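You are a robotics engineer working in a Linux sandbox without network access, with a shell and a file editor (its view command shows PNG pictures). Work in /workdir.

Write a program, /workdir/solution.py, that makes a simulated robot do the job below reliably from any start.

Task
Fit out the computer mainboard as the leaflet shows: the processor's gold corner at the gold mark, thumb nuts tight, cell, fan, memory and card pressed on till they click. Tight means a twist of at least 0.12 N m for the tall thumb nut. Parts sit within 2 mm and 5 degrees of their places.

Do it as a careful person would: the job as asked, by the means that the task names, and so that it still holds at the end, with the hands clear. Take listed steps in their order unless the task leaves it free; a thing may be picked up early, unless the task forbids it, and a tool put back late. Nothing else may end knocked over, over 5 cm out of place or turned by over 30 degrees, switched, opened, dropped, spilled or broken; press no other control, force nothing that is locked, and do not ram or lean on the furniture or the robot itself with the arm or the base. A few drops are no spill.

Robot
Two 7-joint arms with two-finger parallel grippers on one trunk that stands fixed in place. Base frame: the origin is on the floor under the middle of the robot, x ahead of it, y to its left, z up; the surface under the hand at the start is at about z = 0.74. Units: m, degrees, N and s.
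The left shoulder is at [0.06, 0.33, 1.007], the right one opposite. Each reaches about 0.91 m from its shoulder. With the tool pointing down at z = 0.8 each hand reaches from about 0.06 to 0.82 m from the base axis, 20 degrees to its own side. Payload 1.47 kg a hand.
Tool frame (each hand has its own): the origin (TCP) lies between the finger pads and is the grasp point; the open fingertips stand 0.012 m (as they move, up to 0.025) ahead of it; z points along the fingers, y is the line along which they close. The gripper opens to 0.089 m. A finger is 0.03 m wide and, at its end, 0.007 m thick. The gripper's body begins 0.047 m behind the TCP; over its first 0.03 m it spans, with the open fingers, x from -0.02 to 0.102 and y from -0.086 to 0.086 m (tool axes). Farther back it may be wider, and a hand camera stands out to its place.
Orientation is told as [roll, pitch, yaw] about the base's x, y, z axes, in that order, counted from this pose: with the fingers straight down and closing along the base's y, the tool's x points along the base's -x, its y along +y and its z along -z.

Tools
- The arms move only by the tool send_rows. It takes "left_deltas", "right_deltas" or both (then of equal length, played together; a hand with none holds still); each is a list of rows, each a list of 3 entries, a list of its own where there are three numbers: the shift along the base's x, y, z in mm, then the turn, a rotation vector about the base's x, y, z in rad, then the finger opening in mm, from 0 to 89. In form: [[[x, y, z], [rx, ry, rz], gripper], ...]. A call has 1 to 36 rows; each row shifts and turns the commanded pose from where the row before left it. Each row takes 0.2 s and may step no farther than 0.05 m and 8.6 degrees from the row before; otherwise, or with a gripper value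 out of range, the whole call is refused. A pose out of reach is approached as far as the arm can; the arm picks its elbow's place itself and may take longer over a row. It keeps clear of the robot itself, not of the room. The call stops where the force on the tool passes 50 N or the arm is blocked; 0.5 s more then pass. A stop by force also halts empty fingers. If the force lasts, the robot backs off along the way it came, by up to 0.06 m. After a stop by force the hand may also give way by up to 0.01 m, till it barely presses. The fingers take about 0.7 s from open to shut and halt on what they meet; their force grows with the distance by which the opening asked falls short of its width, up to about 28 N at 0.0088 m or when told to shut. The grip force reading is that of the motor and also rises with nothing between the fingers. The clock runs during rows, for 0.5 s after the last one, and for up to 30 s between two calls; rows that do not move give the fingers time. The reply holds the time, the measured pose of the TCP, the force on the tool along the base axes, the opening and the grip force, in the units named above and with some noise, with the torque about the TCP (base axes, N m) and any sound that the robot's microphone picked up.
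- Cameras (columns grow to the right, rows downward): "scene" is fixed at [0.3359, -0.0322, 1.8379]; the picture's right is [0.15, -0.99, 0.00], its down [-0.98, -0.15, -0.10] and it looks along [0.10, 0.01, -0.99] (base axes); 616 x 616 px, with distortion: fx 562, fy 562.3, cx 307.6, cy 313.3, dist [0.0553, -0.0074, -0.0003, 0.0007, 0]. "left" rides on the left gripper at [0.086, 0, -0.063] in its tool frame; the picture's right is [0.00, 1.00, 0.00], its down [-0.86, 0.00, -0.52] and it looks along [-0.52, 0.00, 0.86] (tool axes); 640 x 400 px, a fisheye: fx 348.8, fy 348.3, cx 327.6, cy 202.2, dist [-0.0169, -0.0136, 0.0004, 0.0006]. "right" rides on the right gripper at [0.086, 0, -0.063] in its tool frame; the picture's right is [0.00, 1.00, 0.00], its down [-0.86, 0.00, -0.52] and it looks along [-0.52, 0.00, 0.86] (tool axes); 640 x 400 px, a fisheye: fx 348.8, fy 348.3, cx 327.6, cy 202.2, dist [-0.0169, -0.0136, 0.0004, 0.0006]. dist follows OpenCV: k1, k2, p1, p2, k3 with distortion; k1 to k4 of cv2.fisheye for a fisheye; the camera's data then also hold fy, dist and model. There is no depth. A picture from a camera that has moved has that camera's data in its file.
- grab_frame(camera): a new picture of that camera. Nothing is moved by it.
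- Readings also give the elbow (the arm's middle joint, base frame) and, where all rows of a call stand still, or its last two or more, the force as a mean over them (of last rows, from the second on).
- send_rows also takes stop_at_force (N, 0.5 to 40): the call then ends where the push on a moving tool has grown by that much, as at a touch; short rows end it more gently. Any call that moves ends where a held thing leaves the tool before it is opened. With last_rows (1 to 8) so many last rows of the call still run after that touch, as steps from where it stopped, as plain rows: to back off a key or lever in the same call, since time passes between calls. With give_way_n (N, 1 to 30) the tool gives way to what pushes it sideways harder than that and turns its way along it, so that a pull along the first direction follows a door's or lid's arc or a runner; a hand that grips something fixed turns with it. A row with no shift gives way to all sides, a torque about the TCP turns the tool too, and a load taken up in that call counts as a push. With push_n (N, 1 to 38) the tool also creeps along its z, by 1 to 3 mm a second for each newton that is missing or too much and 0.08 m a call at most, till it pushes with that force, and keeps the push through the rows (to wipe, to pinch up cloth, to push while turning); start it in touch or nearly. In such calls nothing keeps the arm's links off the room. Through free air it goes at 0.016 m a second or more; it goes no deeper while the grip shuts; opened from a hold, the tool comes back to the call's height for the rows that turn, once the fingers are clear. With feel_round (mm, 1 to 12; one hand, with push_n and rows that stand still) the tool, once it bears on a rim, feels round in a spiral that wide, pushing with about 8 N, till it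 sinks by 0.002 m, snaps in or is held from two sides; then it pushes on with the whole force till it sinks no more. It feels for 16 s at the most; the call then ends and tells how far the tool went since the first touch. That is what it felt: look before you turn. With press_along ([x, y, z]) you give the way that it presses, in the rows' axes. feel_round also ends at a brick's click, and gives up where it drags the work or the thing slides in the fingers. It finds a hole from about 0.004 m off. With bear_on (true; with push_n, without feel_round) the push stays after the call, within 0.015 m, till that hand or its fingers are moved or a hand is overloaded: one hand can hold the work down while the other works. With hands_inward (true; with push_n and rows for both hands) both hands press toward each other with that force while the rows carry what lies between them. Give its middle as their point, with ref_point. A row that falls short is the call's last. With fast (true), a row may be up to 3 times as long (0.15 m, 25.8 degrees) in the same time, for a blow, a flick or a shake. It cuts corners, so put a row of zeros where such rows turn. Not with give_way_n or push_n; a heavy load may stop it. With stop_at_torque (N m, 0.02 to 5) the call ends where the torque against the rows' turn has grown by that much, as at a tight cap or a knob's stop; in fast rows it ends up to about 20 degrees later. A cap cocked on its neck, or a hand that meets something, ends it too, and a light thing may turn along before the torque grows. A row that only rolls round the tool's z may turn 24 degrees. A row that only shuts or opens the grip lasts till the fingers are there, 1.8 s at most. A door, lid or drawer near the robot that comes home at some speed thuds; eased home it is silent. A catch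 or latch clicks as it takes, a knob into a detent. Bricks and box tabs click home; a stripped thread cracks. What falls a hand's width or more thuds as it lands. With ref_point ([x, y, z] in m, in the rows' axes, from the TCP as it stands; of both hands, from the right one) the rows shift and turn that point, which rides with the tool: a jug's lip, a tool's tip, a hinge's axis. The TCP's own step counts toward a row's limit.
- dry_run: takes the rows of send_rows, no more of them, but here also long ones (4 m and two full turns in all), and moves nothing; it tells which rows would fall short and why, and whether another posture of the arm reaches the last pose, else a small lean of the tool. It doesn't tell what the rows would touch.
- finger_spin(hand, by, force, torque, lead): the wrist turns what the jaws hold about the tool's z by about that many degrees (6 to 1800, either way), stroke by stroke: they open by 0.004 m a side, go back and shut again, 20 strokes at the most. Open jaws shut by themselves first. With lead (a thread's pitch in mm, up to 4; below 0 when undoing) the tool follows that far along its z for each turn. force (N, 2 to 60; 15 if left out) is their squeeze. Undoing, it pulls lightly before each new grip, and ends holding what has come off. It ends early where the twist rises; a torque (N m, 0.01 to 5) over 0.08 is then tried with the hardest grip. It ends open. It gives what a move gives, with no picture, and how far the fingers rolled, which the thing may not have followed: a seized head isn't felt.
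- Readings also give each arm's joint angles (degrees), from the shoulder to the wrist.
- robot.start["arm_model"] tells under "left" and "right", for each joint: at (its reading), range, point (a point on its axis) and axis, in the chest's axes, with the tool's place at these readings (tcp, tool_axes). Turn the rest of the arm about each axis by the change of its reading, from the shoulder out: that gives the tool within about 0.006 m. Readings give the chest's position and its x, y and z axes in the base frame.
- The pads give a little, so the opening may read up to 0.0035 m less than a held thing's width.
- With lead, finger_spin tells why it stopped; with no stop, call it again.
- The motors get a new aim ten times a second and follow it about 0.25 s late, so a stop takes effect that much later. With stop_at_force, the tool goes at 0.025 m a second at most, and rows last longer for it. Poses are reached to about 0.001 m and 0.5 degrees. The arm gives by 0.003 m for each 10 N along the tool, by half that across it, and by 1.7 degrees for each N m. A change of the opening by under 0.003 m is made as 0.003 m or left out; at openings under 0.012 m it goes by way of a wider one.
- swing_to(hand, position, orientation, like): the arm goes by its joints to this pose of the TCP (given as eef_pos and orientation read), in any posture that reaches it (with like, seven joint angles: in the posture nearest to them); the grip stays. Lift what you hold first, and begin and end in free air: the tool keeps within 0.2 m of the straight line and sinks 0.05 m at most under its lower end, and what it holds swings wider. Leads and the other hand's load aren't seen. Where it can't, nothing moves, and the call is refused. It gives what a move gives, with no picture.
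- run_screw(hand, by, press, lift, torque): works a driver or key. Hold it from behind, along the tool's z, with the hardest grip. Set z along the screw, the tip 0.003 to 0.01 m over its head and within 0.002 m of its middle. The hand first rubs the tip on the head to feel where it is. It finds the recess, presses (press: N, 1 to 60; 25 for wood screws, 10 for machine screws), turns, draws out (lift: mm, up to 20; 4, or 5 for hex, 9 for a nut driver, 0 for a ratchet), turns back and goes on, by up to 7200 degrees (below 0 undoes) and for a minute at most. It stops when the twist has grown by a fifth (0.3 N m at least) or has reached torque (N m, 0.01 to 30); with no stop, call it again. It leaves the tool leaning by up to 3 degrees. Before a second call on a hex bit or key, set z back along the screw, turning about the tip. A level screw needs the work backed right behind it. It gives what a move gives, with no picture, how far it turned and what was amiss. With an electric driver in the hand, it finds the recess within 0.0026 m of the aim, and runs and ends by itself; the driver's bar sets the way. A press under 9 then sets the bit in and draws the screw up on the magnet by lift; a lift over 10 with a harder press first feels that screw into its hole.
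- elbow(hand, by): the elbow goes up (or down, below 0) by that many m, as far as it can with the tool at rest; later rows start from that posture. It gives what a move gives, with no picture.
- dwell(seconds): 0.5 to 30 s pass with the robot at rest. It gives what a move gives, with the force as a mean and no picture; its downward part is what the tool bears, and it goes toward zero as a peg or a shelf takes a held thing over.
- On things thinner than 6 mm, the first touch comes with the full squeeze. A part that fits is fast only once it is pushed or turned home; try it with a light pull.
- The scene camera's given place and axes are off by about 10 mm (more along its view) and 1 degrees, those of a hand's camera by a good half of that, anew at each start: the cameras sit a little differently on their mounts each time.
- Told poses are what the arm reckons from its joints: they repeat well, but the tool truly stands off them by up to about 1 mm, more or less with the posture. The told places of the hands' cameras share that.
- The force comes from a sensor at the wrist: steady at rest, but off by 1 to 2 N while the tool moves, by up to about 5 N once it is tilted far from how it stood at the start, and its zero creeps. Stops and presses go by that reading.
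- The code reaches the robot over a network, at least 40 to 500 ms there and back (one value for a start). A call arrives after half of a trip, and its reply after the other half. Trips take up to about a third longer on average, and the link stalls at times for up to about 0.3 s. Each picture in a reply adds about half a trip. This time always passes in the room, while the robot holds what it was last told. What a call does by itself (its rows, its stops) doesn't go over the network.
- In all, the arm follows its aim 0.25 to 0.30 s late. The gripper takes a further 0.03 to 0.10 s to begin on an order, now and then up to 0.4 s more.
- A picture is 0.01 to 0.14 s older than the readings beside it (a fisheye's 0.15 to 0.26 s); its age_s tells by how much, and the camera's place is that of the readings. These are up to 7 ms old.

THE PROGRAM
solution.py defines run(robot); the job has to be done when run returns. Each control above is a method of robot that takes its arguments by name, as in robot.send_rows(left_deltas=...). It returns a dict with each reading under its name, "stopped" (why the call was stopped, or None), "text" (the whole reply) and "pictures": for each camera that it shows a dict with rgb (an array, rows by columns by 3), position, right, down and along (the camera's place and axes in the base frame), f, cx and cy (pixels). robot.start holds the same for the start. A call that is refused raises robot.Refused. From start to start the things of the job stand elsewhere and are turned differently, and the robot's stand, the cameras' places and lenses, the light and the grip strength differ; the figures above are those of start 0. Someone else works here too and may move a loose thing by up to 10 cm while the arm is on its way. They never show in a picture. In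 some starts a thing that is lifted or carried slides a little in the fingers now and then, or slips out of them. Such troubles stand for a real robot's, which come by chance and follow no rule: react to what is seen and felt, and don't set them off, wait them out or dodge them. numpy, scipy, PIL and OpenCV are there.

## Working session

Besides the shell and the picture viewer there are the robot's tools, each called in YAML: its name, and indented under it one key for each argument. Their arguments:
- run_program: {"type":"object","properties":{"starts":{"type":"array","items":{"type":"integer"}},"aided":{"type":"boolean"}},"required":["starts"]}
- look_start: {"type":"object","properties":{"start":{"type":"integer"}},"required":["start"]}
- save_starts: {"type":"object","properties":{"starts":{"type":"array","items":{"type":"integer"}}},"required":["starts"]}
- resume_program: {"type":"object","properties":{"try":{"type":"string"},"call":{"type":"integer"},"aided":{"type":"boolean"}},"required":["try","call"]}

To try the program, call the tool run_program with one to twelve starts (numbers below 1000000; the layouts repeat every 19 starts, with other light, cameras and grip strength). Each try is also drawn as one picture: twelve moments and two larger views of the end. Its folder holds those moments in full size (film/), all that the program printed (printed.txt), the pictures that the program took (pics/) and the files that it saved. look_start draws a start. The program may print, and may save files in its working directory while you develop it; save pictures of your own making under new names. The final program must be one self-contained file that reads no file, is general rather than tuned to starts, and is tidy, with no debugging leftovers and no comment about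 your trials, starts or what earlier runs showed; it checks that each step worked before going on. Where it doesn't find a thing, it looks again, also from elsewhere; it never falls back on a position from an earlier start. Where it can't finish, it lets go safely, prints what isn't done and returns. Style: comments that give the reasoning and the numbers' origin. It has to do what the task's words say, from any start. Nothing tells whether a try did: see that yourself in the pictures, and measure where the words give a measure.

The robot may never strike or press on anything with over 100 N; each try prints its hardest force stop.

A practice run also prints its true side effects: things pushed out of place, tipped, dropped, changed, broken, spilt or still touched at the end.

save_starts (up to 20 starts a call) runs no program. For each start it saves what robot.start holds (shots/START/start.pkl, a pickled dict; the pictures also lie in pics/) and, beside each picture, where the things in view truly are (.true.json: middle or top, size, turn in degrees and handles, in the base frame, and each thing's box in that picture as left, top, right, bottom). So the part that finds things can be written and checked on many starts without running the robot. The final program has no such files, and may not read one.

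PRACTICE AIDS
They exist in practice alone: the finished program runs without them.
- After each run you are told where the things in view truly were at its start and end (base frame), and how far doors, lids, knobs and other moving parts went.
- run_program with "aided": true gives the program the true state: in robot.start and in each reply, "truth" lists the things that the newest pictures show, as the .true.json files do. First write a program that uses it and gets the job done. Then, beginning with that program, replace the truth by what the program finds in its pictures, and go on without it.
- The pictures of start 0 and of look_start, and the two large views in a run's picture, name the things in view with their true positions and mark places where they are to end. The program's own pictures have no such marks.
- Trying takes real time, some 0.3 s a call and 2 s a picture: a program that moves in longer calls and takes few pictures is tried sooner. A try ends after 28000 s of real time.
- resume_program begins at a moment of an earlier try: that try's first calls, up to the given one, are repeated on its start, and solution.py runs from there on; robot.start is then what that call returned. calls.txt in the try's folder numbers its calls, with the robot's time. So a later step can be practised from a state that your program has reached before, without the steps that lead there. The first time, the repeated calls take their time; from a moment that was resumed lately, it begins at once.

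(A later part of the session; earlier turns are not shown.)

```bash
cd /workdir && sed -n 268,290p src/80_job.py; cat src/50_search.py; for f in runs/02[0-8]_start*/log.txt; do echo $f $(grep -E '^@ PLAN processor|IN PLACE processor' $f | cut -c1-130 | tr -s ' ' | tr '\n' '|'); done | grep processor | cut -c1-420 | head -70
```

```text
            seen = board_near(bare, board, 110)
            if seen is None:
                raise Setback('the mainboard does not show where it was')
        self.scene.board = seen

    def sight_load(self, arm, own, foreign=None):
        """Brings the held thing's pose in the hand up to date, from this hand's picture and perhaps
        one of the other's. Returns the thing's pose as that other arm reckons it, since the two
        differ by about a millimetre."""
        shape, pads = arm.load.kind.shape, shift(z=tip_z(arm.grip.width) - 4)
        foreign = foreign and foreign.without([arm], 0)

        def fit(x, z, pitch):
            def in_tool(change):
                return pads @ step(change[:6] + (x, 0, z, 0, pitch, 0)) @ inv(pads) @ arm.load.pose

            sightings = [(own, shape, lambda change: inv(arm.camera.mount) @ in_tool(change))]
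            if foreign:
                sightings.append((foreign, shape, lambda change: inv(foreign.pose) @ shift(*change[6:]) @ arm.pose @ in_tool(change)))
            # The pads leave the thing free to slide and turn only in their own plane.
            change, counts = adjust(sightings, [1.5, 0.3, 2 if foreign else 0.7, 0.4, 2, 0.4, 0.8, 0.8, 0.8])
            return share(counts) - 0.03 * any((x, z, pitch)), in_tool(change), shift(*change[6:])



# ---------------------------------------------------------------------------
# Finding things
# ---------------------------------------------------------------------------


class Rest:
    """A way for a thing to lie. The pose counts from the support under the thing's middle, and
    it may be turned by any of the yaws. It tilts by about the wobble, as on a peg or a mat's edge.
    What has fallen among other things may be propped up at any height, and tilt much more.
    A thing that is leaning falls flat once it is put down in the open."""

    def __init__(self, pose=np.eye(4), yaws=(0, 360), wobble=0.3, leaning=False):
        self.pose, self.yaws, self.wobble, self.leaning = pose, yaws, wobble, leaning
        self.propped, self.flat = False, None

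    def fallen(self, propped):
        rest = Rest(self.pose, self.yaws, 15 if propped else max(self.wobble, 6), self.leaning)
        rest.propped, rest.flat = propped, self
        return rest


ROUND = (0, 1)


class Kind:
    """What one sort of thing looks like. It is sought where its hue (weights and least value)
    or, without one, any edge shows densely within the window (mm). The slack (mm) sets how
    finely. A turn by the symmetry about its z leaves it as it was; round things get 15 degrees.
    A small, plain outline fits clutter rather well, so a greater share of it has to match.
    The toppled rests are only looked for after a mishap. The ends are a turn that swaps two like ends."""

    def __init__(self, name, shape, rests, symmetry, slack, window, hue=None, density=0.1, share=0.35, toppled=(), ends=()):
        self.name, self.shape, self.rests, self.slack, self.share = name, shape, rests, slack, share
        self.symmetry, self.window, self.hue, self.density = symmetry, window, hue, density
        self.fallen, self.propped = ([rest.fallen(propped) for rest in (*rests, *toppled)] for propped in (False, True))
        self.ends = [np.eye(4), *ends]
        self.turns = np.array([end @ turn(z=angle) for end in self.ends for angle in range(0, 360, symmetry)])
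        corners = np.concatenate(shape.boxes)
        self.middle = (corners.min(0) + corners.max(0)) / 2
        edges = apply(rests[0].pose, shape.pieces[:, 0])
        self.radius, self.height = max(norm(edges[:, :2], axis=1)), np.median(edges[:, 2])

    def aligned(self, pose, like):
        """Of the poses that look the same as this one, the nearest to the other."""
        pose = max((pose @ end for end in self.ends), key=lambda turned: turned[:3, 2] @ like[:3, 2])
        between = pose[:3, :3].T @ like[:3, :3]
        angle = np.degrees(np.arctan2(between[1, 0] - between[0, 1], between[0, 0] + between[1, 1]))
        return pose @ turn(z=angle if self.symmetry <= 15 else self.symmetry * round(angle / self.symmetry))


class Thing:
    def __init__(self, kind, pose, rest=None, counts=(0, 0), views=()):
        self.kind, self.pose, self.rest = kind, pose, rest or kind.rests[0]
        self.views, self.looks = list(views), 0  # the pictures that show it, and how often it has been examined
        visible, matching = counts
        self.share, self.evidence = matching / max(visible, 1), matching - BY_CHANCE * visible

    @property
    def middle(self):
        return apply(self.pose, self.kind.middle)

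    @property
    def foot(self):
        """The point of its support from which its rest counts."""
        return place_of(self.pose @ inv(self.rest.pose))

    @property
    def solids(self):
        return solids(self.pose, self.kind.shape.boxes)

    def overlaps(self, others):
        return bool(others) and gaps(self.solids, np.concatenate([other.solids for other in others]), 0).min() < -2.5


def on_side(radius, height, side=90):
    return shift(z=radius) @ turn(y=side) @ shift(z=-height / 2)


BY_CHANCE = 0.33  # the share of a wrong outline that may meet edges all the same
NUT_LYING = shift(z=7.5) @ turn(y=83.6) @ shift(z=-22.5)  # on its tip and the rim of its knob
CARD_FACE_UP = shift(0, 31, 1.5) @ turn(x=90)
CARD_FACE_DOWN = shift(0, -31, 10.7) @ turn(y=4.8) @ turn(x=-90)  # on its bracket and its cooler

MAINBOARD = Kind('mainboard', BOARD, [Rest(shift(z=TRAY))], 360, 5, 60, (GREEN, 0.1))
LEAFLET = Kind('leaflet', leaflet_shape(), [Rest(LEAFLET_LEAN, (-15, 15))], 360, 5, 30)
PEG_MAT = Kind('peg mat', peg_mat_shape(), [Rest()], 360, 8, 60, (-GOLD, -0.08), 0.4)
CLIP_MAT = Kind('clip mat', clip_mat_shape(), [Rest(yaws=(0, 180))], 180, 8, 60, (-GOLD, -0.08), 0.4)
MATS = PEG_MAT, CLIP_MAT
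PROCESSOR = Kind('processor', processor_shape(), [Rest()], 360, 2.5, 45, (GREEN, 0.12), toppled=[Rest(over(4.4), (0, 90))])
CELL = Kind('cell', cell_shape(), [Rest(yaws=ROUND)], 15, 1.5, 24, density=0.2, share=0.55,
            toppled=[Rest(over(3.2), ROUND), *(Rest(on_side(z, 3.2, slant), wobble=12, leaning=True) for z, slant in ((7.6, 40), (10, 72)))])
SPACER = Kind('spacer', spacer_shape(), [Rest(yaws=ROUND)], 15, 1.3, 12, density=0.3, share=0.66,
              toppled=[Rest(on_side(6, 12), (0, 180))], ends=[over(12)])
SINK = Kind('heat sink', sink_shape(), [Rest(yaws=(0, 180))], 180, 3, 50, density=0.45)
NUT = Kind('thumb nut', nut_shape(), [Rest(NUT_LYING, wobble=6), Rest(yaws=ROUND, wobble=2)], 15, 2.3, 18, density=0.3, share=0.42,
           toppled=[Rest(over(45), ROUND, 2)])
FAN = Kind('fan', fan_shape(), [Rest(yaws=(0, 90))], 90, 3, 25, (BLUE, 0.25), toppled=[Rest(over(15), (0, 90)), Rest(on_side(28, 15))])
STICK = Kind('memory stick', stick_shape(), [Rest(wobble=3)], 360, 3, 25, (RED, 0.5), share=0.42,
             toppled=[Rest(on_side(3.4, 33.5, side)) for side in (90, -90)])
CARD = Kind('card', card_shape(), [Rest(CARD_FACE_UP, wobble=5), Rest(CARD_FACE_DOWN, wobble=5)], 360, 3.5, 35, (BLUE, 0.25))

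SIDEWAYS = 240  # farther to the side of a camera, things are too small and too much hidden
CLOSE_BY = 12  # the radius within which a thing is sought finely, where it has been seen before


def level(z):
    """A floor that has this height everywhere."""
    return lambda place: z


def promising(kind, view, centre, radius, z, pitch):
    """The places round the centre where this picture may show the middle of such a thing."""
    eye = view.pose[:2, 3]
    if norm(centre - eye) > radius + SIDEWAYS:
        return np.zeros((0, 2))
    low = np.maximum(centre - radius, eye - SIDEWAYS) - kind.window
    high = np.minimum(centre + radius, eye + SIDEWAYS) + kind.window
    grid = lattice(low[0], high[0], low[1], high[1], pitch)
    points = at_height(grid, z + kind.height)
    colours, shown = view.plan(points)
    brightness, density = colours.mean(-1) + 20, kind.density
    if view.changed is not None:
        cue, density = view.is_new(view.pixels(apply(inv(view.pose), points))) > 0, 0.4
    elif kind.hue is None:
        cue = norm(cv2.morphologyEx(colours, cv2.MORPH_GRADIENT, np.ones((3, 3))), axis=-1) > 0.2 * brightness
    else:
        cue = colours @ kind.hue[0] > kind.hue[1] * brightness
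    cue &= cv2.erode(np.uint8(shown), np.ones((3, 3))) > 0
    window = int(kind.window / pitch) | 1
    dense = (cv2.blur(np.float32(cue), (window, window)) > density) | (radius <= CLOSE_BY)
    return grid[dense & shown & (norm(grid - centre, axis=-1) <= radius) & (norm(grid - eye, axis=-1) <= SIDEWAYS)]


def guesses(kind, rests, view, centre, radius, floor):
    """Rough poses of such a thing round the centre, each with its score."""
    slack = kind.slack / 2 if radius <= CLOSE_BY else kind.slack
    places = promising(kind, view, centre[:2], radius, floor(centre), 1.5 * slack)
    tiles = np.floor(places / np.clip(1.8 * kind.radius, 15, 100))
    for tile in np.unique(tiles, axis=0):
        here = places[(tiles == tile).all(1)]
        middle = here.mean(0)
        support = shift(*middle, floor(middle))
        for rest in rests:
            for yaw in np.arange(*rest.yaws, np.degrees(1.7 * slack / kind.radius)):
                pose = support @ turn(z=yaw) @ rest.pose
                scores = sweep(kind.shape, view, pose, here - middle, slack)
                yield scores.max(), Thing(kind, shift(*(here[scores.argmax()] - middle)) @ pose, rest)


def fitted_to(views, guess, floor, older=()):
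    """The thing near the guess that best fits the nearest three pictures and the older ones, or None."""
    kind, rest, foot, pose = guess.kind, guess.rest, guess.foot, guess.pose
    eyes = sorted((v for v in views if v.shows(apply(inv(v.pose), foot), fingers=False)),
                  key=lambda view: norm(place_of(view.pose) - foot))[:3] + list(older)
    if not eyes:
        return None
    if not rest.propped:
        # The guess slides along the line of sight onto the support that is really under it.
        sight = foot - place_of(eyes[0].pose)
        pose = shift(*sight * (floor(foot) - foot[2]) / sight[2]) @ pose
    lift = 0.6 + 0.4 * rest.wobble
    pose, _ = refine(kind.shape, eyes, pose, [8, 8, lift, rest.wobble, rest.wobble, 10], (int(4 + 2 * kind.slack), 5, 3, 2))
    visible, matching = np.sum([matches(view, kind.shape, inv(view.pose) @ pose) for view in eyes], 0)
    # A few edges match anywhere, so at least two thirds of one whole outline are asked for.
    visible = max(visible, 0.67 * len(kind.shape.seen_from(apply(inv(pose), place_of(eyes[0].pose)))))
    return Thing(kind, pose, rest, (visible, matching), eyes) if matching > BY_CHANCE * visible else None


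def best_of(things):
    return max(filter(None, things), key=lambda thing: thing.evidence, default=None)


def search(kind, rests, views, floor, known, centre, radius, last_seen=None, older=()):
    """The best match of this kind round the centre, clear of the known things, or None."""
    taken = [thing for thing in known if thing.kind not in MATS or kind in MATS]
    views = [view.without(taken) for view in views]
    rough = [scored for view in views for scored in guesses(kind, rests, view, centre, radius, floor)]
    tried = [last_seen] if last_seen else []
    for rest in rests:  # each gets its turn, as a simple outline scores higher by chance
        enough = len(tried) + 4 + 6 // len(rests)
        for _, guess in sorted((scored for scored in rough if scored[1].rest is rest), key=lambda scored: -scored[0])[:200]:
            if len(tried) < enough and not any(alike(guess, other) for other in tried) and not guess.overlaps(taken):
                tried.append(guess)

    def best_fit(candidates):
        fits = (fitted_to(views, guess, floor, older) for guess in candidates)
        return best_of(fit for fit in fits if fit and not fit.overlaps(taken))

    # A fit can catch on a highlight or a shadow, so it is begun again from all round.
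    found = best_fit(tried)
    for size in 0.8, 2.2, 2.2, 0.8:
        if found and (size < 1 or found.share < 0.75):
            nudged = [Thing(kind, shift(*nudge) @ found.pose, found.rest) for nudge in circle(0, 0, size * kind.slack, 6)]
            found = best_of([found, best_fit(nudged)])
    # What has fallen shows its plainer sides, and may be partly hidden.
    return found if found and found.share > kind.share * (0.9 if found.rest.flat else 1) else None


def shows_plus(cell):
    """Whether the face of the cell that is up has the dark plus sign in its middle."""
    face = cell.pose if cell.pose[2, 2] > 0 else cell.pose @ over(3.2)
    shades = []
    for view in cell.views[:2]:
        middle, ring = (view.colours(apply(face, at_height(circle(0, 0, radius, 8), 3.2))).mean(-1) for radius in (0.5, 6.5))
        if len(middle) and len(ring):
            shades.append(middle.min() / np.median(ring))
    return min(shades, default=0) < 0.87


def alike(a, b):
    return a.rest is b.rest and norm(a.middle - b.middle) < 3 * a.kind.slack and apart(a.pose, b.pose)[1] < 20
runs/021_start0/log.txt @ PLAN processor [559.7 204.9 753.6] left g3(w30 c0.0) cost 1.0 to [-18. 32. 3.1] 0s 04:37:47|@ IN PLACE processor True [-0.2 -0.2 0.2 -0.1 0.2 -0.4] 131/184 TRUE-mid [0.3 0.2 0.1] tilt 0 yaw -88.0|
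runs/021_start4/log.txt @ PLAN processor [524.4 223. 753.8] left g3(w30 c0.0) cost 0.3 to [-18. 32. 3.1] 0s 04:37:32|@ IN PLACE processor True [-0.4 -0.1 0.1 -0.1 0.2 -0.4] 134/183 TRUE-mid [ 0.2 -0.7 0.1] tilt 0 yaw -90.0|
runs/022_start0/log.txt @ PLAN processor [559.7 205. 753.6] left g3(w30 c0.0) cost 0.3 to [-18. 32. 3.1] 0s 05:35:16|@ IN PLACE processor True [-0.1 0.2 0.1 -0. 0.2 -0.4] 129/184 TRUE-mid [0.4 0.2 0.1] tilt 0 yaw -88.0|
runs/022_start1/log.txt @ PLAN processor [560.2 155.4 753.5] left g0(w30 c0.0) cost 1.0 to [-18. 32. 3.1] 0s 05:35:28|
runs/022_start10/log.txt @ PLAN processor [510.7 247.7 753.8] left g0(w30 c0.0) cost 0.3 to [-18. 32. 3.1] 0s 05:35:25|@ IN PLACE processor True [-0.2 0.4 -0. -0.2 -0. -0.1] 139/183 TRUE-mid [0.2 1.1 0.6] tilt 0 yaw -85.0|
runs/022_start11/log.txt @ PLAN processor [559.8 205.1 753.5] left g0(w30 c0.0) cost 0.3 to [-18. 32. 3.1] 0s 05:33:48|@ IN PLACE processor True [0.3 0.3 0.2 0.1 0. 0.1] 140/183 TRUE-mid [0.3 0.9 0.7] tilt 0 yaw -90.0|
runs/022_start12/log.txt @ PLAN processor [541.3 240.2 753.8] left g0(w30 c0.0) cost 0.3 to [-18. 32. 3.1] 0s 05:35:22|@ IN PLACE processor True [ 0.2 -0.1 0. 0. -0. -0.2] 138/184 TRUE-mid [-0.5 -0.7 0.3] tilt 0 yaw -93.0|
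runs/022_start13/log.txt @ PLAN processor [480.6 206.5 754.1] left g0(w30 c0.0) cost 0.3 to [-18. 32. 3.1] 0s 05:34:38|@ IN PLACE processor True [-0. -0.1 -0.1 -0. -0. -0. ] 144/184 TRUE-mid [-0.2 -0.1 -0.4] tilt 0 yaw -91.0|
runs/022_start2/log.txt @ PLAN processor [609.2 205.7 753.8] left g4(w30 c1.3) cost 2.9 to [-18. 32. 3.1] 0s 05:33:57|@ IN PLACE processor False [ 1.2 -1.6 -0.4 0. -0.2 0. ] 39/184 TRUE-mid [ 0.3 0.4 45.3] tilt 0 yaw -96.0|
runs/022_start3/log.txt @ PLAN processor [559.6 206. 754.4] left g0(w30 c0.0) cost 1.0 to [-18. 32. 3.1] 0s 05:33:27|@ IN PLACE processor True [ 0.6 0. -0.1 0.1 -0. -0. ] 146/184 TRUE-mid [ 1.1 -1. 0.5] tilt 0 yaw -92.0|
runs/022_start7/log.txt @ PLAN processor [610.3 206.1 753.5] left g3(w30 c0.0) cost 0.3 to [-18. 32. 3.1] 0s 05:34:58|@ IN PLACE processor True [-0.5 -0.2 -0. 0. -0.1 -0.3] 135/183 TRUE-mid [-0.8 -0.4 0.4] tilt 0 yaw -85.0|
runs/022_start8/log.txt @ PLAN processor [552. 290.8 753.2] left g3(w30 c0.0) cost 1.0 to [-18. 32. 3.1] 0s 05:35:27|@ IN PLACE processor True [-0.1 0.2 -0. -0.1 -0.1 0.1] 140/183 TRUE-mid [0.1 0.4 0.1] tilt 0 yaw -86.0|
runs/023_start1/log.txt @ PLAN processor [560.1 155.1 753.4] left g0(F w30 c0.0) cost 0.3 to [-18. 32. 3.1] 0s 07:23:00|@ PLAN processor [638.4 58. 778.8] left g14(F w30 c2.7) cost 10.4 to [-18. 32. 3.1] 0s 07:23:33|@ IN PLACE processor True [ 0.2 0.1 -0. 0.1 0. 0.1] 144/184 TRUE-mid [0.3 0. 0.1] tilt 0 yaw -90.0|
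runs/024_start100/log.txt @ PLAN processor [560.6 305.7 753.1] left g16(F w30 c0.0) cost 1.0 to [-18. 32. 3.1] 0s 07:32:11|@ IN PLACE processor True [-0.1 0.4 0.2 0. 0.1 -0.1] 149/185 TRUE-mid [-0.8 -0.1 0.6] tilt 0 yaw 86.0|
runs/024_start101/log.txt @ PLAN processor [559.8 305.5 753.8] left g8(F w30 c0.0) cost 1.0 to [-18. 32. 3.1] 0s 07:32:27|@ PLAN processor [559.8 305.5 753.7] left g0(F w30 c0.0) cost 0.5 to [-18. 32. 3.1] 0s 07:32:55|@ IN PLACE processor True [-0.1 0.1 -0. -0.1 -0. 0.1] 141/184 TRUE-mid [ 0.1 -0.7 -0.1] tilt 0 yaw -90.0|
runs/024_start104/log.txt @ PLAN processor [521.3 296.7 753. ] left g16(F w30 c0.0) cost 0.3 to [-18. 32. 3.1] 0s 07:33:12|@ IN PLACE processor True [-0. 0.1 0.2 -0.1 0.1 -0.5] 140/185 TRUE-mid [-0.4 -0.5 0.5] tilt 0 yaw 83.0|
runs/024_start105/log.txt @ PLAN processor [511. 247.9 753.1] left g8(F w30 c0.0) cost 0.3 to [-18. 32. 3.1] 0s 07:31:54|@ IN PLACE processor True [-0.3 0.2 0.2 0. 0.1 -0.1] 136/183 TRUE-mid [-1. -0.1 0.2] tilt 0 yaw -85.0|
runs/024_start108/log.txt @ PLAN processor [481.3 206.2 753.4] left g8(F w30 c0.0) cost 1.0 to [-18. 32. 3.1] 0s 07:32:50|@ IN PLACE processor True [ 0.1 0.2 -0.1 0. 0.1 0.1] 126/183 TRUE-mid [0.2 0.1 0.7] tilt 0 yaw -91.0|
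runs/024_start109/log.txt @ PLAN processor [560.2 304.7 753.6] left g0(F w30 c0.0) cost 0.3 to [-18. 32. 3.1] 0s 07:33:17|@ PLAN processor [614.2 242.5 745.4] left g8(F w30 c0.0) cost 4.3 to [-18. 32. 3.1] 0s 07:34:12|@ PLAN processor [610.5 241.5 745.4] left g28(F w30 c1.3) cost 4.9 to [-18. 32. 3.1] 0s 07:35:03|@ PLAN processor [610.9 241.4 745.7] left g0(F w30 c0.0) cost 2.5 to [-18. 32. 3.1] 0s 07:35:14|@ PLAN pr
runs/024_start110/log.txt @ PLAN processor [541.5 151. 753. ] left g0(F w30 c0.0) cost 0.3 to [-18. 32. 3.1] 0s 07:32:50|@ IN PLACE processor True [ 0.1 0.4 0. 0. -0. 0.3] 143/184 TRUE-mid [-0.4 -0.3 1.2] tilt 0 yaw -96.0|
runs/024_start111/log.txt @ PLAN processor [457.7 239.2 753.7] left g0(F w30 c0.0) cost 0.3 to [-18. 32. 3.1] 0s 07:33:14|
runs/024_start112/log.txt @ PLAN processor [560. 255.4 753.9] left g0(F w30 c0.0) cost 0.3 to [-18. 32. 3.1] 0s 07:33:10|@ PLAN processor [640.6 141.4 778.4] left g12(F w30 c1.3) cost 3.6 to [-18. 32. 3.1] 0s 07:34:02|@ PLAN processor [640.9 142.6 778.7] left g12(F w30 c1.3) cost 7.3 to [-18. 32. 3.1] 0s 07:34:44|@ IN PLACE processor True [-0.1 0.2 -0. 0. -0. 0.2] 138/184 TRUE-mid [0.2 0.6 0.2] tilt 0 yaw -88.0|
runs/024_start113/log.txt @ PLAN processor [560.6 255.6 753.5] left g8(F w30 c0.0) cost 0.3 to [-18. 32. 3.1] 0s 07:33:06|@ PLAN processor [632.3 193.1 747.1] left g16(F w30 c0.0) cost 0.5 to [-18. 32. 3.1] 0s 07:33:52|@ PLAN processor [632.6 193.1 747.6] left g0(F w30 c0.0) cost 0.2 to [-18. 32. 3.1] 0s 07:34:03|@ PLAN processor [634.8 193.1 745.7] left g8(F w30 c0.0) cost 4.4 to [-18. 32. 3.1] 7s 07:34:40|@ PLAN pr
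runs/024_start96/log.txt @ PLAN processor [560.2 155.2 753.4] left g0(F w30 c0.0) cost 1.0 to [-18. 32. 3.1] 0s 07:32:49|@ IN PLACE processor True [ 0.4 0.1 -0.1 0. -0.1 0.3] 144/184 TRUE-mid [-0.1 -0.6 0. ] tilt 0 yaw -90.0|
runs/024_start97/log.txt @ PLAN processor [609.9 205.2 753.6] left g12(F w30 c1.3) cost 2.9 to [-18. 32. 3.1] 0s 07:32:18|@ IN PLACE processor True [-0.4 -0.1 -0. -0. -0. -0.5] 137/184 TRUE-mid [ 0. -0.4 0. ] tilt 0 yaw -97.0|
runs/025_start109/log.txt @ PLAN processor [560.1 304.8 753.5] left g0(F w30 c0.0) cost 1.0 to [-18. 32. 3.1] 0s 10:57:32|@ PLAN processor [585.9 265. 746. ] left g0(F w30 c0.0) cost 2.3 to [-18. 32. 3.1] 0s 10:58:35|@ IN PLACE processor True [ 0.4 -0. -0.1 0. -0.1 0.1] 141/183 TRUE-mid [0.3 0.4 0.3] tilt 0 yaw -92.0|
runs/025_start111/log.txt @ PLAN processor [457.6 239.2 753.6] left g0(F w30 c0.0) cost 0.3 to [-18. 32. 3.1] 0s 10:56:54|
runs/025_start113/log.txt @ PLAN processor [560.7 255.4 753.7] left g0(F w30 c0.0) cost 0.3 to [-18. 32. 3.1] 0s 10:57:12|@ PLAN processor [639. 197.9 744.9] left g94(O w38 c1.3) > g64(S w38 c0.0) STAGE cost 10.0 to [ 68.6 -199.6 -13.4] 0s 10:58:13|@ PLAN processor [440.1 0.5 742.2] left g0(F w30 c0.0) cost 2.3 to [-18. 32. 3.1] 0s 11:00:16|@ IN PLACE processor True [-0.2 0.1 0.1 0.1 -0. -0.2] 144/184 TRUE-mid [-0.3 
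runs/025_start97/log.txt @ PLAN processor [610.3 204.9 753.8] left g16(F w30 c1.3) cost 2.9 to [-18. 32. 3.1] 0s 10:57:24|@ PLAN processor [705.8 71.4 764.7] left g5(M w30 c1.3) STAGE cost 18.5 to [ 54.4 -279.2 -16.4] 2s 10:58:25|@ PLAN processor [399.6 -0.1 742.4] left g16(F w30 c1.3) cost 4.9 to [-18. 32. 3.1] 0s 10:59:48|@ IN PLACE processor True [ 0.3 -0.2 -0. -0. 0.1 0.3] 135/184 TRUE-mid [-0.2 -0.2 0.1] tilt 0 
runs/026_start191/log.txt @ PLAN processor [560.1 155.6 753.7] left g0(F w30 c0.0) cost 2.5 to [-18. 32. 3.1] 0s 11:21:55|@ IN PLACE processor True [-0.2 0.4 0.1 0. 0.1 0. ] 132/183 TRUE-mid [ 0.3 -0. 0.9] tilt 0 yaw -90.0|
runs/026_start195/log.txt @ PLAN processor [559.7 305.3 753.5] left g20(F w30 c0.0) cost 3.3 to [-18. 32. 3.1] 0s 11:22:26|@ IN PLACE processor True [ 0.5 0.1 0. -0.1 0.1 -0.3] 150/185 TRUE-mid [-0. -0.9 0.4] tilt 0 yaw 86.0|
runs/026_start196/log.txt @ PLAN processor [559.8 305.5 754. ] left g0(F w30 c0.0) cost 2.5 to [-18. 32. 3.1] 0s 11:22:51|@ IN PLACE processor True [ 0.5 -0.3 -0.1 0. -0. -0.1] 144/183 TRUE-mid [ 1. -0.8 0.3] tilt 0 yaw -91.0|
runs/026_start199/log.txt @ PLAN processor [520.8 297.2 753.6] left g20(F w30 c0.0) cost 2.5 to [-18. 32. 3.1] 0s 11:22:52|@ IN PLACE processor True [ 0.2 0.4 0.3 -0. 0. -0.1] 146/185 TRUE-mid [0.8 0.5 0.2] tilt 0 yaw 84.0|
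runs/026_start200/log.txt @ PLAN processor [510.8 247.2 753.3] left g10(F w30 c0.0) cost 3.3 to [-18. 32. 3.1] 0s 11:22:54|@ IN PLACE processor True [-0. -0.2 -0. -0.1 0.1 -0.4] 136/184 TRUE-mid [-0.7 0.7 0.2] tilt 0 yaw -85.0|
runs/026_start204/log.txt @ PLAN processor [560. 305.1 753.3] left g0(F w30 c0.0) cost 2.5 to [-18. 32. 3.1] 0s 11:22:48|@ IN PLACE processor True [ 0.5 0.5 -0.1 -0.1 -0. -0.1] 147/183 TRUE-mid [-0. -0.1 0.3] tilt 0 yaw -92.0|
runs/026_start205/log.txt @ PLAN processor [541.1 150.9 753.5] left g0(F w30 c0.0) cost 2.5 to [-18. 32. 3.1] 0s 11:21:30|@ IN PLACE processor True [ 0.3 0.2 0. 0.1 -0.1 0.3] 142/183 TRUE-mid [ 0.3 -0.8 0.7] tilt 0 yaw -96.0|
runs/026_start206/log.txt @ PLAN processor [457.7 239.3 753.3] left g0(F w30 c0.0) cost 2.5 to [-18. 32. 3.1] 0s 11:22:49|@ IN PLACE processor True [ 0.4 0.1 -0.2 -0.1 -0.1 -0.1] 141/184 TRUE-mid [-0. -0.1 0.3] tilt 0 yaw -87.0|
runs/026_start207/log.txt @ PLAN processor [559.3 255.1 753.8] left g0(F w30 c0.0) cost 2.5 to [-18. 32. 3.1] 0s 11:22:52|@ IN PLACE processor True [ 0.6 -0.1 -0.1 0. -0. 0. ] 146/184 TRUE-mid [ 1.5 0.2 -0.1] tilt 0 yaw -88.0|
runs/026_start208/log.txt @ PLAN processor [559.8 255.6 753.8] left g10(F w30 c0.0) cost 2.5 to [-18. 32. 3.1] 0s 11:22:54|@ IN PLACE processor True [ 0. -0.1 -0.1 -0.1 -0. 0. ] 131/184 TRUE-mid [ 0.2 -0.5 0.4] tilt 0 yaw -94.0|
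runs/027_start195/log.txt @ PLAN processor [559.9 305.4 753.4] left g20(F w30 c0.0) cost 3.3 to [-18. 32. 3.1] 0s 12:18:51|@ IN PLACE processor True [-0.2 -0.2 0.1 -0.1 0.1 -0. ] 148/185 TRUE-mid [-0.3 -0.8 0.3] tilt 0 yaw 86.0|
runs/027_start199/log.txt @ PLAN processor [521.1 296.9 753.5] left g20(F w30 c0.0) cost 3.3 to [-18. 32. 3.1] 0s 12:18:32|@ IN PLACE processor True [-0.4 0.4 0.1 0.1 0.1 -0.1] 151/185 TRUE-mid [-0.4 0.4 0.4] tilt 0 yaw 84.0|
runs/027_start206/log.txt @ PLAN processor [457.5 239.3 753.6] left g0(F w30 c0.0) cost 2.5 to [-18. 32. 3.1] 0s 12:18:43|@ IN PLACE processor True [ 0. 0.1 -0.1 -0.1 -0. -0.2] 138/183 TRUE-mid [-0. -0.1 0.2] tilt 0 yaw -87.0|
runs/027_start208/log.txt @ PLAN processor [559.6 255.5 753.6] left g0(F w30 c0.0) cost 2.5 to [-18. 32. 3.1] 0s 12:18:32|@ IN PLACE processor True [ 0.2 -0.2 -0.1 -0.1 -0. -0.1] 140/183 TRUE-mid [ 0. -1.2 0.2] tilt 0 yaw -94.0|
runs/028_start192/log.txt @ PLAN processor [610. 205.7 753.4] left g16(F w30 c1.3) cost 5.2 to [-18. 32. 3.1] 0s 12:33:45|@ PLAN processor [602.3 200.2 753.9] left g16(F w30 c1.3) cost 5.9 to [-18. 32. 3.1] 0s 12:34:09|@ PLAN processor [601. 200. 752.6] left g16(F w30 c1.3) cost 7.2 to [-18. 32. 3.1] 0s 12:34:27|@ IN PLACE processor True [ 0.8 -0.2 -0.4 -0.1 -0.5 0.9] 107/183 TRUE-mid [ 2.1 -0.8 1. ] tilt 4 yaw -95.0
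runs/028_start193/log.txt @ PLAN processor [560. 205.3 753.6] left g0(F w30 c0.0) cost 3.3 to [-18. 32. 3.1] 0s 12:33:46|@ PLAN processor [560.5 220.1 753.7] left g0(F w30 c0.0) cost 3.1 to [-18. 32. 3.1] 0s 12:34:11|@ IN PLACE processor True [-0. 0.4 0.2 0.1 -0. 0.1] 138/183 TRUE-mid [-0.1 1. 0.3] tilt 0 yaw -92.0|
runs/028_start197/log.txt @ PLAN processor [609.4 205.2 754. ] left g0(F w30 c0.0) cost 3.3 to [-18. 32. 3.1] 0s 12:33:48|@ PLAN processor [612. 190.3 753.2] left g0(F w30 c0.0) cost 3.5 to [-18. 32. 3.1] 0s 12:34:13|@ IN PLACE processor True [ 0.2 0.4 0. -0. -0. 0.4] 136/184 TRUE-mid [-0.2 -0.1 0.4] tilt 0 yaw -84.0|
runs/028_start202/log.txt @ PLAN processor [542.1 239.7 754. ] left g0(F w30 c0.0) cost 2.5 to [-18. 32. 3.1] 0s 12:33:49|@ PLAN processor [526.7 244.5 752.7] left g10(F w30 c0.0) cost 4.3 to [-18. 32. 3.1] 0s 12:34:15|@ IN PLACE processor True [ 0. -0.5 -0.2 -0. 0.1 0. ] 140/184 TRUE-mid [0.5 0.8 0.4] tilt 0 yaw -93.0|
```

```bash
cd /workdir && for r in 24_97 28_192; do echo == $r; ./lg $r | awk '/PLAN processor/{p=1} p{print} /DONE processor/{exit}' | grep -v -E '^#[0-9]+ swing' | cut -c1-190 | tail -75; done
```

```text
== 24_97
@ PLAN processor [609.9 205.2 753.6] left g12(F w30 c1.3) cost 2.9 to [-18. 32. 3.1] 0s 07:32:18
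@ pick_up
#91 L swing -> [605.4,160.1,849.8] [0.1,8.2,-180.0] F [0.2,-0.1,0.0] T [0.0,0.03,0.0] o20.1 0.1 
#92 L 3 [-0. 0. -0.] g34.2 -> [605.3,160.1,849.9] [0.1,8.2,-180.0] F [0.0,-0.2,-0.2] T [0.01,0.02,-0.01] o33.9 0.0 
#94 L 5 [9.7 45. -24.3] g34.2 -> [614.9,205.0,825.8] [0.0,8.2,-180.0] F [-0.2,-0.1,-0.4] T [0.01,-0.04,0.0] o33.9 0.1 
@ examine processor [610. 205.1 751.2] yaw -89.9 tilt 0.0 share 0.88 ev 202 rest 0 TRUE-mid [-0. -0.1 -0.4] tilt 0 yaw -90.0 moved [0.2 -0.1 -0.2]
#96 L 3 [0.1 0.1 -10.7] g34.2 -> [614.9,205.0,814.6] [0.2,7.8,-180.0] F [-0.2,-0.4,-0.5] T [0.04,-0.03,0.01] o33.9 0.0 
#97 L 11 [0.1 0.1 -26.5] g34.2 {'F': 5} -> [614.4,205.4,788.2] [-0.2,8.0,-179.7] F [0.0,-0.3,-0.1] T [0.04,0.01,0.0] o33.9 0.1 
#98 L 18 [0.6 -0.3 -9.6] g34.2 {'F': 3} -> [614.6,205.5,779.2] [-0.2,8.0,-179.7] F [-0.2,-0.1,-0.1] T [-0.01,-0.02,0.0] o33.9 0.1 
#99 L 3 [0 0 0] g20.2 -> [614.7,205.5,779.6] [-0.2,8.0,-179.7] F [-0.3,-0.3,0.4] T [0.0,-0.06,0.0] o30.0 24.8 
@ hold True 30.0 of 30.2 [0.4 0. -0.5]
#100 L 7 [0. 0. 20.] g20.2 {'F': 10} -> [615.1,205.2,799.2] [-0.2,8.0,-179.7] F [0.1,-0.4,-0.3] T [0.06,0.01,0.0] o30.0 25.1 
#101 L 3 [0. 0. 25.] g20.2 -> [615.1,205.1,824.1] [-0.2,8.0,-179.7] F [-0.1,0.1,-0.6] T [-0.02,0.0,0.0] o30.0 25.4 
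@ insert
#102 L 3 [-0.7 0.1 14.2] g20.2 -> [614.3,205.4,837.7] [-0.2,8.0,-179.7] F [-0.4,-0.3,-0.4] T [0.03,-0.05,0.0] o30.0 25.3 
#103 L swing -> [721.9,39.7,837.2] [-0.1,8.1,174.1] F [0.3,-0.1,-0.4] T [0.0,0.06,0.0] o30.0 24.7 
#104 L 3 [-0. 0. -20.] g20.2 -> [721.7,38.8,818.0] [-0.1,8.1,174.1] F [0.1,-0.3,-0.6] T [0.03,0.01,0.0] o30.0 25.2 
@ board [683.3 24.9 756.6] yaw -96.1 tilt 0.0 0.80 of 209 [0. -0.1 0.2 -0. 0. 0.]
@ load1 [-0.1 0. 0.] [0. 0.4 0.] 56/83 foot [-17.9 32.1 32.9] yaw 0.2 tilt 0.5 TRUE-mid [-0.1 -0.3 0.3] tilt 0 yaw -96.0
#106 L 3 [0.2 -0.1 -12.7] g20.2 -> [722.2,38.8,804.7] [0.1,7.7,174.1] F [-0.1,0.2,-0.5] T [-0.05,-0.01,-0.01] o30.0 25.4 
#107 L 3 [-0.3 0.1 -4.6] g20.2 -> [721.8,38.9,800.1] [0.1,7.7,173.6] F [-0.2,-0.2,-0.4] T [0.01,-0.02,-0.02] o30.0 25.1 
@ board [683.3 24.7 756.7] yaw -96.0 tilt 0.0 0.88 of 176 [0. -0.2 0.3 -0. -0. 0.1]
@ load1 [0.1 0. -0.] [-0. -0.1 0.] 56/83 foot [-18.2 32. 15.] yaw -0.4 tilt 0.1 TRUE-mid [-0. 0.6 0.1] tilt 0 yaw -97.0
#109 L 3 [-0. -0.2 -4.] g20.2 -> [721.4,38.7,796.4] [-0.4,7.5,174.1] F [-0.2,-0.2,-0.5] T [0.0,-0.04,0.01] o30.0 25.5 
#110 L 3 [0.4 0. -3.3] g20.2 -> [722.7,38.8,793.6] [0.1,7.7,174.1] F [0.1,0.2,0.1] T [-0.04,0.03,-0.01] o30.0 24.8 
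#111 L 12 [-0.9 -0.1 -6.4] g20.2 {'F': 4} -> [721.4,38.4,788.1] [0.0,7.7,174.1] F [0.1,0.3,1.5] T [-0.01,-0.01,-0.01] o30.0 24.8 
@ lowered False [-17.6 31.6 3.] yaw 0.1 tilt 0.0
@ release [-17.6 31.6 3.] yaw 0.1 tilt 0.0
#112 L 3 [0 0 0] g34.2 -> [721.4,38.6,787.5] [0.0,7.7,173.6] F [-0.5,-0.1,0.9] T [-0.04,-0.01,0.0] o33.9 0.1 
#113 L 5 [0.5 -0.2 3.9] g34.2 -> [721.4,38.7,790.8] [0.0,7.7,173.6] F [0.1,-0.2,-0.1] T [0.0,0.03,-0.01] o33.9 0.0 
#114 L 3 [0 0 0] g46.2 -> [721.4,38.7,790.9] [0.0,7.7,173.6] F [-0.1,-0.1,-0.2] T [0.0,-0.01,-0.02] o45.9 0.0 
#115 L 6 [0. 0.1 10.4] g46.2 -> [721.4,38.6,801.6] [0.0,7.8,173.6] F [0.1,-0.3,-0.3] T [0.01,0.01,0.01] o45.9 0.0 
#116 L 3 [0. 0. 35.] g46.2 -> [721.6,38.9,836.8] [0.1,7.8,173.6] F [0.0,-0.4,0.2] T [0.03,0.01,0.0] o45.9 0.2 
@ board [683.2 24.8 756.7] yaw -96.0 tilt 0.0 0.60 of 356 [-0. 0.2 0.3 -0. -0. 0.]
@ IN PLACE processor True [-0.4 -0.1 -0. -0. -0. -0.5] 137/184 TRUE-mid [0. -0.4 0.] tilt 0 yaw -97.0
@ DONE processor
== 28_192
#96 L 3 [0.1 0. -10.1] g34.2 -> [614.6,205.6,814.3] [0.3,8.2,179.9] F [-0.2,0.0,0.0] T [0.01,-0.03,0.01] o34.0 0.0 
#97 L 11 [0.5 -0.2 -26.5] g34.2 {'F': 5} -> [616.1,205.7,788.5] [-0.1,7.9,179.8] F [0.0,-0.3,0.1] T [0.04,0.0,0.01] o34.0 0.0 
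#98 L 20 [-1. -0.3 -10.2] g34.2 {'F': 3} -> [614.4,205.0,778.2] [-0.1,7.9,179.8] F [0.7,0.3,1.4] T [0.04,-0.01,0.01] o34.8 1.4 
#99 L 3 [0 0 0] g20.2 -> [614.0,204.1,779.1] [0.3,8.1,179.9] F [-0.2,-1.5,2.7] T [-0.08,-0.01,0.0] o30.0 24.2 
@ hold True 30.0 of 30.2 [1.1 0. -0.5]
#100 L 7 [0. 0. 20.] g20.2 {'F': 10} -> [614.3,205.8,797.5] [0.1,8.1,180.0] F [-0.2,-0.2,-0.3] T [0.03,-0.03,0.0] o30.0 24.6 
#101 L 3 [0. 0. 25.] g20.2 -> [614.7,205.5,822.9] [0.2,8.1,180.0] F [-0.1,-0.2,0.0] T [0.03,-0.01,0.01] o30.0 24.6 
#102 L 7 [-7.1 -5.6 -39.] g20.2 -> [607.4,199.8,784.1] [0.1,8.1,180.0] F [-0.1,-0.2,-0.1] T [0.03,-0.02,0.01] o30.0 23.5 
@ DROP processor at [603.4 199.8 756.1]
#103 L 8 [0 0 40] g54.2 -> [606.8,200.3,823.9] [0.2,8.1,180.0] F [-0.2,-0.2,0.0] T [0.02,-0.03,0.01] o54.0 0.1 
#104 L 4 [0 0 0] g20.2 -> [607.2,199.9,824.0] [0.2,8.1,180.0] F [-0.1,-0.2,0.3] T [0.03,-0.02,0.01] o19.9 0.0 
@ setback the processor has slipped out of the fingers
@ PRINT the processor has slipped out of the fingers; trying again
@ seek processor [603.2 199.8 798.2]
#105 L swing -> [541.3,250.6,882.0] [0.1,31.1,179.9] F [-0.5,-0.5,0.4] T [0.07,-0.03,0.04] o19.9 0.1 
#106 L 3 [-0. 0. 0.] g20.0 -> [541.7,250.1,882.3] [0.1,31.0,179.9] F [-0.6,-0.3,0.6] T [0.04,-0.04,0.04] o19.9 0.1 
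#108 L swing -> [541.8,150.0,882.1] [-0.2,30.8,179.8] F [-0.7,0.0,0.7] T [-0.02,-0.04,0.0] o19.9 0.0 
#109 L 3 [-0. 0.1 -0.] g20.0 -> [542.0,150.1,882.0] [-0.1,30.8,179.7] F [-0.7,-0.2,0.7] T [0.03,-0.03,0.01] o19.9 0.0 
@ note True processor [602.3 200.2 751.7] yaw -89.7 tilt 0.0 share 0.87 ev 200 rest 1 TRUE-mid [-0.3 -0.2 -0.9] tilt 0 yaw -90.0
@ PLAN processor [602.3 200.2 753.9] left g16(F w30 c1.3) cost 5.9 to [-18. 32. 3.1] 0s 12:34:09
@ pick_up
#111 L swing -> [598.3,154.9,850.3] [0.2,8.2,-179.7] F [-0.1,-0.1,0.1] T [0.01,-0.03,0.02] o19.9 0.1 
#112 L 3 [-0. 0. -0.] g34.2 -> [598.2,155.0,850.1] [0.2,8.2,-179.7] F [-0.1,0.0,0.3] T [-0.01,-0.02,0.0] o34.0 0.1 
#114 L 5 [9.5 45.1 -24.3] g34.2 -> [607.3,200.2,825.3] [0.1,8.1,-179.7] F [-0.2,0.0,0.1] T [0.0,-0.04,0.01] o34.0 0.2 
@ examine processor [602.4 200.1 751.6] yaw -89.8 tilt 0.0 share 0.85 ev 382 rest 1 TRUE-mid [-0.4 -0.1 -0.8] tilt 0 yaw -90.0 moved [0. -0.1 -0.2] 1s
#116 L 3 [0.1 -0.1 -10.1] g34.2 -> [607.4,200.1,814.9] [-0.2,7.9,-179.7] F [0.0,0.1,0.1] T [-0.01,0.01,0.01] o34.0 0.0 
#117 L 11 [0. 0. -26.7] g34.2 {'F': 5} -> [607.5,200.0,788.0] [0.1,8.1,-179.7] F [-0.2,-0.1,0.2] T [0.01,-0.03,0.01] o34.0 0.0 
#118 L 18 [-0.1 0.1 -9.3] g34.2 {'F': 3} -> [607.5,200.0,778.8] [-0.3,7.8,179.8] F [-0.3,0.1,0.5] T [0.02,-0.02,0.01] o34.0 0.1 
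#119 L 3 [0 0 0] g20.2 -> [607.6,200.0,779.4] [-0.2,7.8,179.8] F [0.0,-0.2,1.8] T [0.0,-0.01,0.02] o30.0 21.9 
@ hold True 30.0 of 30.2 [-0.1 0. -0.8]
#120 L 7 [0. 0. 20.] g20.2 {'F': 10} -> [607.1,200.2,797.6] [-0.3,7.8,179.8] F [-0.5,0.1,-0.1] T [0.0,-0.06,0.0] o20.3 0.0 ['stopped in row 5 (left hand): the held thing left the tool'] 
@ setback the processor has slipped out of the fingers
@ PRINT the processor has slipped out of the fingers; trying again
@ seek processor [601.9 200.3 772.]
#121 L swing -> [540.3,250.5,882.2] [0.1,31.0,-179.9] F [-0.8,-0.4,0.3] T [0.05,-0.09,0.03] o20.3 0.0 
#122 L 3 [-0. 0. 0.] g20.0 -> [540.5,250.1,882.0] [0.1,31.0,-179.9] F [-0.4,-0.3,0.3] T [0.04,-0.03,0.04] o20.3 0.1 
#124 L swing -> [540.5,151.8,882.0] [-0.1,30.8,-179.8] F [-0.5,-0.1,0.4] T [0.02,-0.04,0.02] o20.3 0.0 
#125 L 3 [-0. 0.1 0.] g20.0 -> [540.2,149.8,881.7] [-0.1,30.8,-179.9] F [-0.5,-0.2,0.3] T [0.02,-0.05,0.02] o20.3 0.0 
@ note True processor [601. 200. 750.4] yaw -90.4 tilt 0.0 share 0.85 ev 193 rest 1 TRUE-mid [0. -0. 0.4] tilt 0 yaw -90.0
@ PLAN processor [601. 200. 752.6] left g16(F w30 c1.3) cost 7.2 to [-18. 32. 3.1] 0s 12:34:27
@ pick_up
#127 L swing -> [595.6,154.9,848.3] [0.1,7.9,179.7] F [0.0,0.3,-0.3] T [-0.06,-0.02,-0.01] o20.3 0.1 
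#128 L 3 [-0. 0. -0.] g34.2 -> [595.7,155.1,848.6] [0.1,7.9,179.7] F [0.1,-0.1,0.0] T [0.0,0.01,0.0] o34.4 0.1 
#130 L 5 [10.1 44.9 -24.3] g34.2 -> [606.0,199.8,824.1] [0.1,7.9,179.7] F [0.2,-0.1,0.1] T [0.0,0.03,0.0] o34.4 0.0 
@ examine processor [601. 200.5 751.1] yaw -90.5 tilt 0.0 share 0.76 ev 315 rest 1 TRUE-mid [0. -0.5 -0.3] tilt 0 yaw -90.0 moved [-0. 0.4 0.7] 1s
#132 L 3 [-0. 0.6 -9.4] g34.2 -> [605.8,200.6,814.6] [0.1,7.9,179.7] F [-0.1,0.0,0.0] T [0.0,-0.02,0.0] o34.4 0.1 
#133 L 11 [0.2 -0.2 -26.9] g34.2 {'F': 5} -> [606.2,200.6,787.8] [-0.2,8.3,179.2] F [-0.1,-0.1,0.1] T [0.02,-0.02,0.01] o34.4 0.0 
#134 L 19 [-0.2 -0.2 -9.6] g34.2 {'F': 3} -> [606.0,200.7,778.1] [0.1,7.9,179.7] F [-0.4,-0.3,2.4] T [0.04,0.02,0.02] o34.8 0.5 
#135 L 3 [0 0 0] g20.2 -> [606.1,200.7,778.7] [-0.1,7.9,179.7] F [-0.6,0.0,3.7] T [0.08,0.04,0.01] o30.0 24.2 
@ hold True 30.0 of 30.2 [0. 0. -1.]
#136 L 7 [0. 0. 20.] g20.2 {'F': 10} -> [605.6,200.7,797.0] [0.1,7.9,179.7] F [0.1,0.0,-0.5] T [0.0,0.0,0.0] o30.0 24.1 
#137 L 3 [0. 0. 25.] g20.2 -> [605.9,200.3,823.1] [0.1,8.0,179.7] F [0.1,0.1,-0.5] T [-0.01,0.01,0.0] o30.0 23.7 
@ insert
#138 L 3 [-0. 0.1 14.] g20.2 -> [605.8,201.1,836.8] [0.1,7.9,179.7] F [0.1,0.0,-0.4] T [0.0,0.0,0.0] o30.0 24.3 
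#139 L swing -> [722.0,39.1,837.0] [0.2,8.1,174.0] F [0.1,0.1,-0.4] T [-0.01,0.01,0.0] o30.0 23.9 
#140 L 3 [-0. 0. -20.] g20.2 -> [722.0,39.0,817.0] [0.2,8.1,174.0] F [0.1,0.1,-0.1] T [-0.02,0.01,0.0] o30.0 23.7 
@ board [683.2 25.3 756.7] yaw -96.1 tilt 0.0 0.87 of 202 [-0.3 0.1 0.3 -0. 0. 0.]
@ load1 [0.2 -0. 0.1] [-0. 0.7 0.] 36/83 foot [-17.6 32.4 32.5] yaw 0.0 tilt 1.0 TRUE-mid [-0.2 -0.4 0.6] tilt 8 yaw -96.0
#142 L 3 [-0.2 0.1 -12.6] 1deg g20.2 -> [722.0,39.5,804.4] [0.1,7.3,174.0] F [0.2,0.0,-0.3] T [-0.01,0.02,-0.01] o30.0 24.7 
#143 L 3 [0.1 -0.3 -4.9] g20.2 -> [722.2,39.4,799.6] [0.1,7.3,174.0] F [0.0,-0.1,-0.2] T [0.01,-0.01,0.01] o30.0 23.8 
@ board [683.5 25.3 756.7] yaw -96.1 tilt 0.0 0.84 of 187 [0.3 0.1 0.3 -0. -0. 0.]
@ load1 [-2.2 0. -0.1] [-0. 4.1 -0.] 43/82 foot [-18. 30.2 14.4] yaw 0.1 tilt 4.2 TRUE-mid [0.8 -0.1 1.7] tilt 7 yaw -96.0
#145 L 3 [3.9 -0.4 -4.] 4deg g20.2 -> [726.3,38.7,795.4] [-0.2,3.0,174.0] F [0.2,0.0,-0.3] T [-0.01,0.01,0.01] o30.0 24.3 
#146 L 3 [-0.2 0.3 -2.8] g20.2 -> [726.4,38.6,793.2] [-0.2,3.0,174.0] F [0.3,0.0,-0.3] T [0.0,0.04,0.01] o30.0 24.4 
#147 L 12 [-0.3 0.4 -6.5] g20.2 {'F': 4} -> [726.5,38.8,787.8] [0.1,2.7,173.5] F [0.0,0.1,2.0] T [0.03,-0.01,0.01] o30.0 24.4 
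@ lowered False [-17.9 32.3 3.2] yaw -0.4 tilt 0.4
@ release [-17.9 32.3 3.2] yaw -0.4 tilt 0.4
#148 L 3 [0 0 0] g34.2 -> [726.1,38.9,787.3] [0.0,2.8,173.5] F [0.9,0.7,2.0] T [0.04,0.0,0.0] o34.4 0.3 
#149 L 5 [0.6 -0.2 4.] g34.2 -> [726.8,39.0,790.1] [0.1,2.7,173.5] F [0.2,0.1,-0.1] T [-0.01,0.03,0.01] o34.0 0.1 
#150 L 3 [0 0 0] g46.2 -> [726.9,39.0,790.2] [0.1,2.7,173.5] F [0.2,0.2,-0.1] T [-0.04,0.03,0.0] o46.0 0.0 
#151 L 6 [0.8 0.1 9.9] g46.2 -> [726.9,38.7,801.0] [0.1,2.7,173.5] F [0.3,0.0,-0.1] T [-0.01,0.04,0.01] o46.0 0.0 
#152 L 3 [0. 0. 35.] g46.2 -> [726.7,38.5,835.3] [0.1,2.7,173.5] F [0.5,-0.2,-0.1] T [0.02,0.07,0.01] o46.0 0.0 
@ board [683.2 25.3 756.8] yaw -96.1 tilt 0.0 0.62 of 370 [-0.3 -0. 0.4 -0. 0. -0.1]
@ IN PLACE processor True [0.8 -0.2 -0.4 -0.1 -0.5 0.9] 107/183 TRUE-mid [2.1 -0.8 1.] tilt 4 yaw -95.0
@ DONE processor
```

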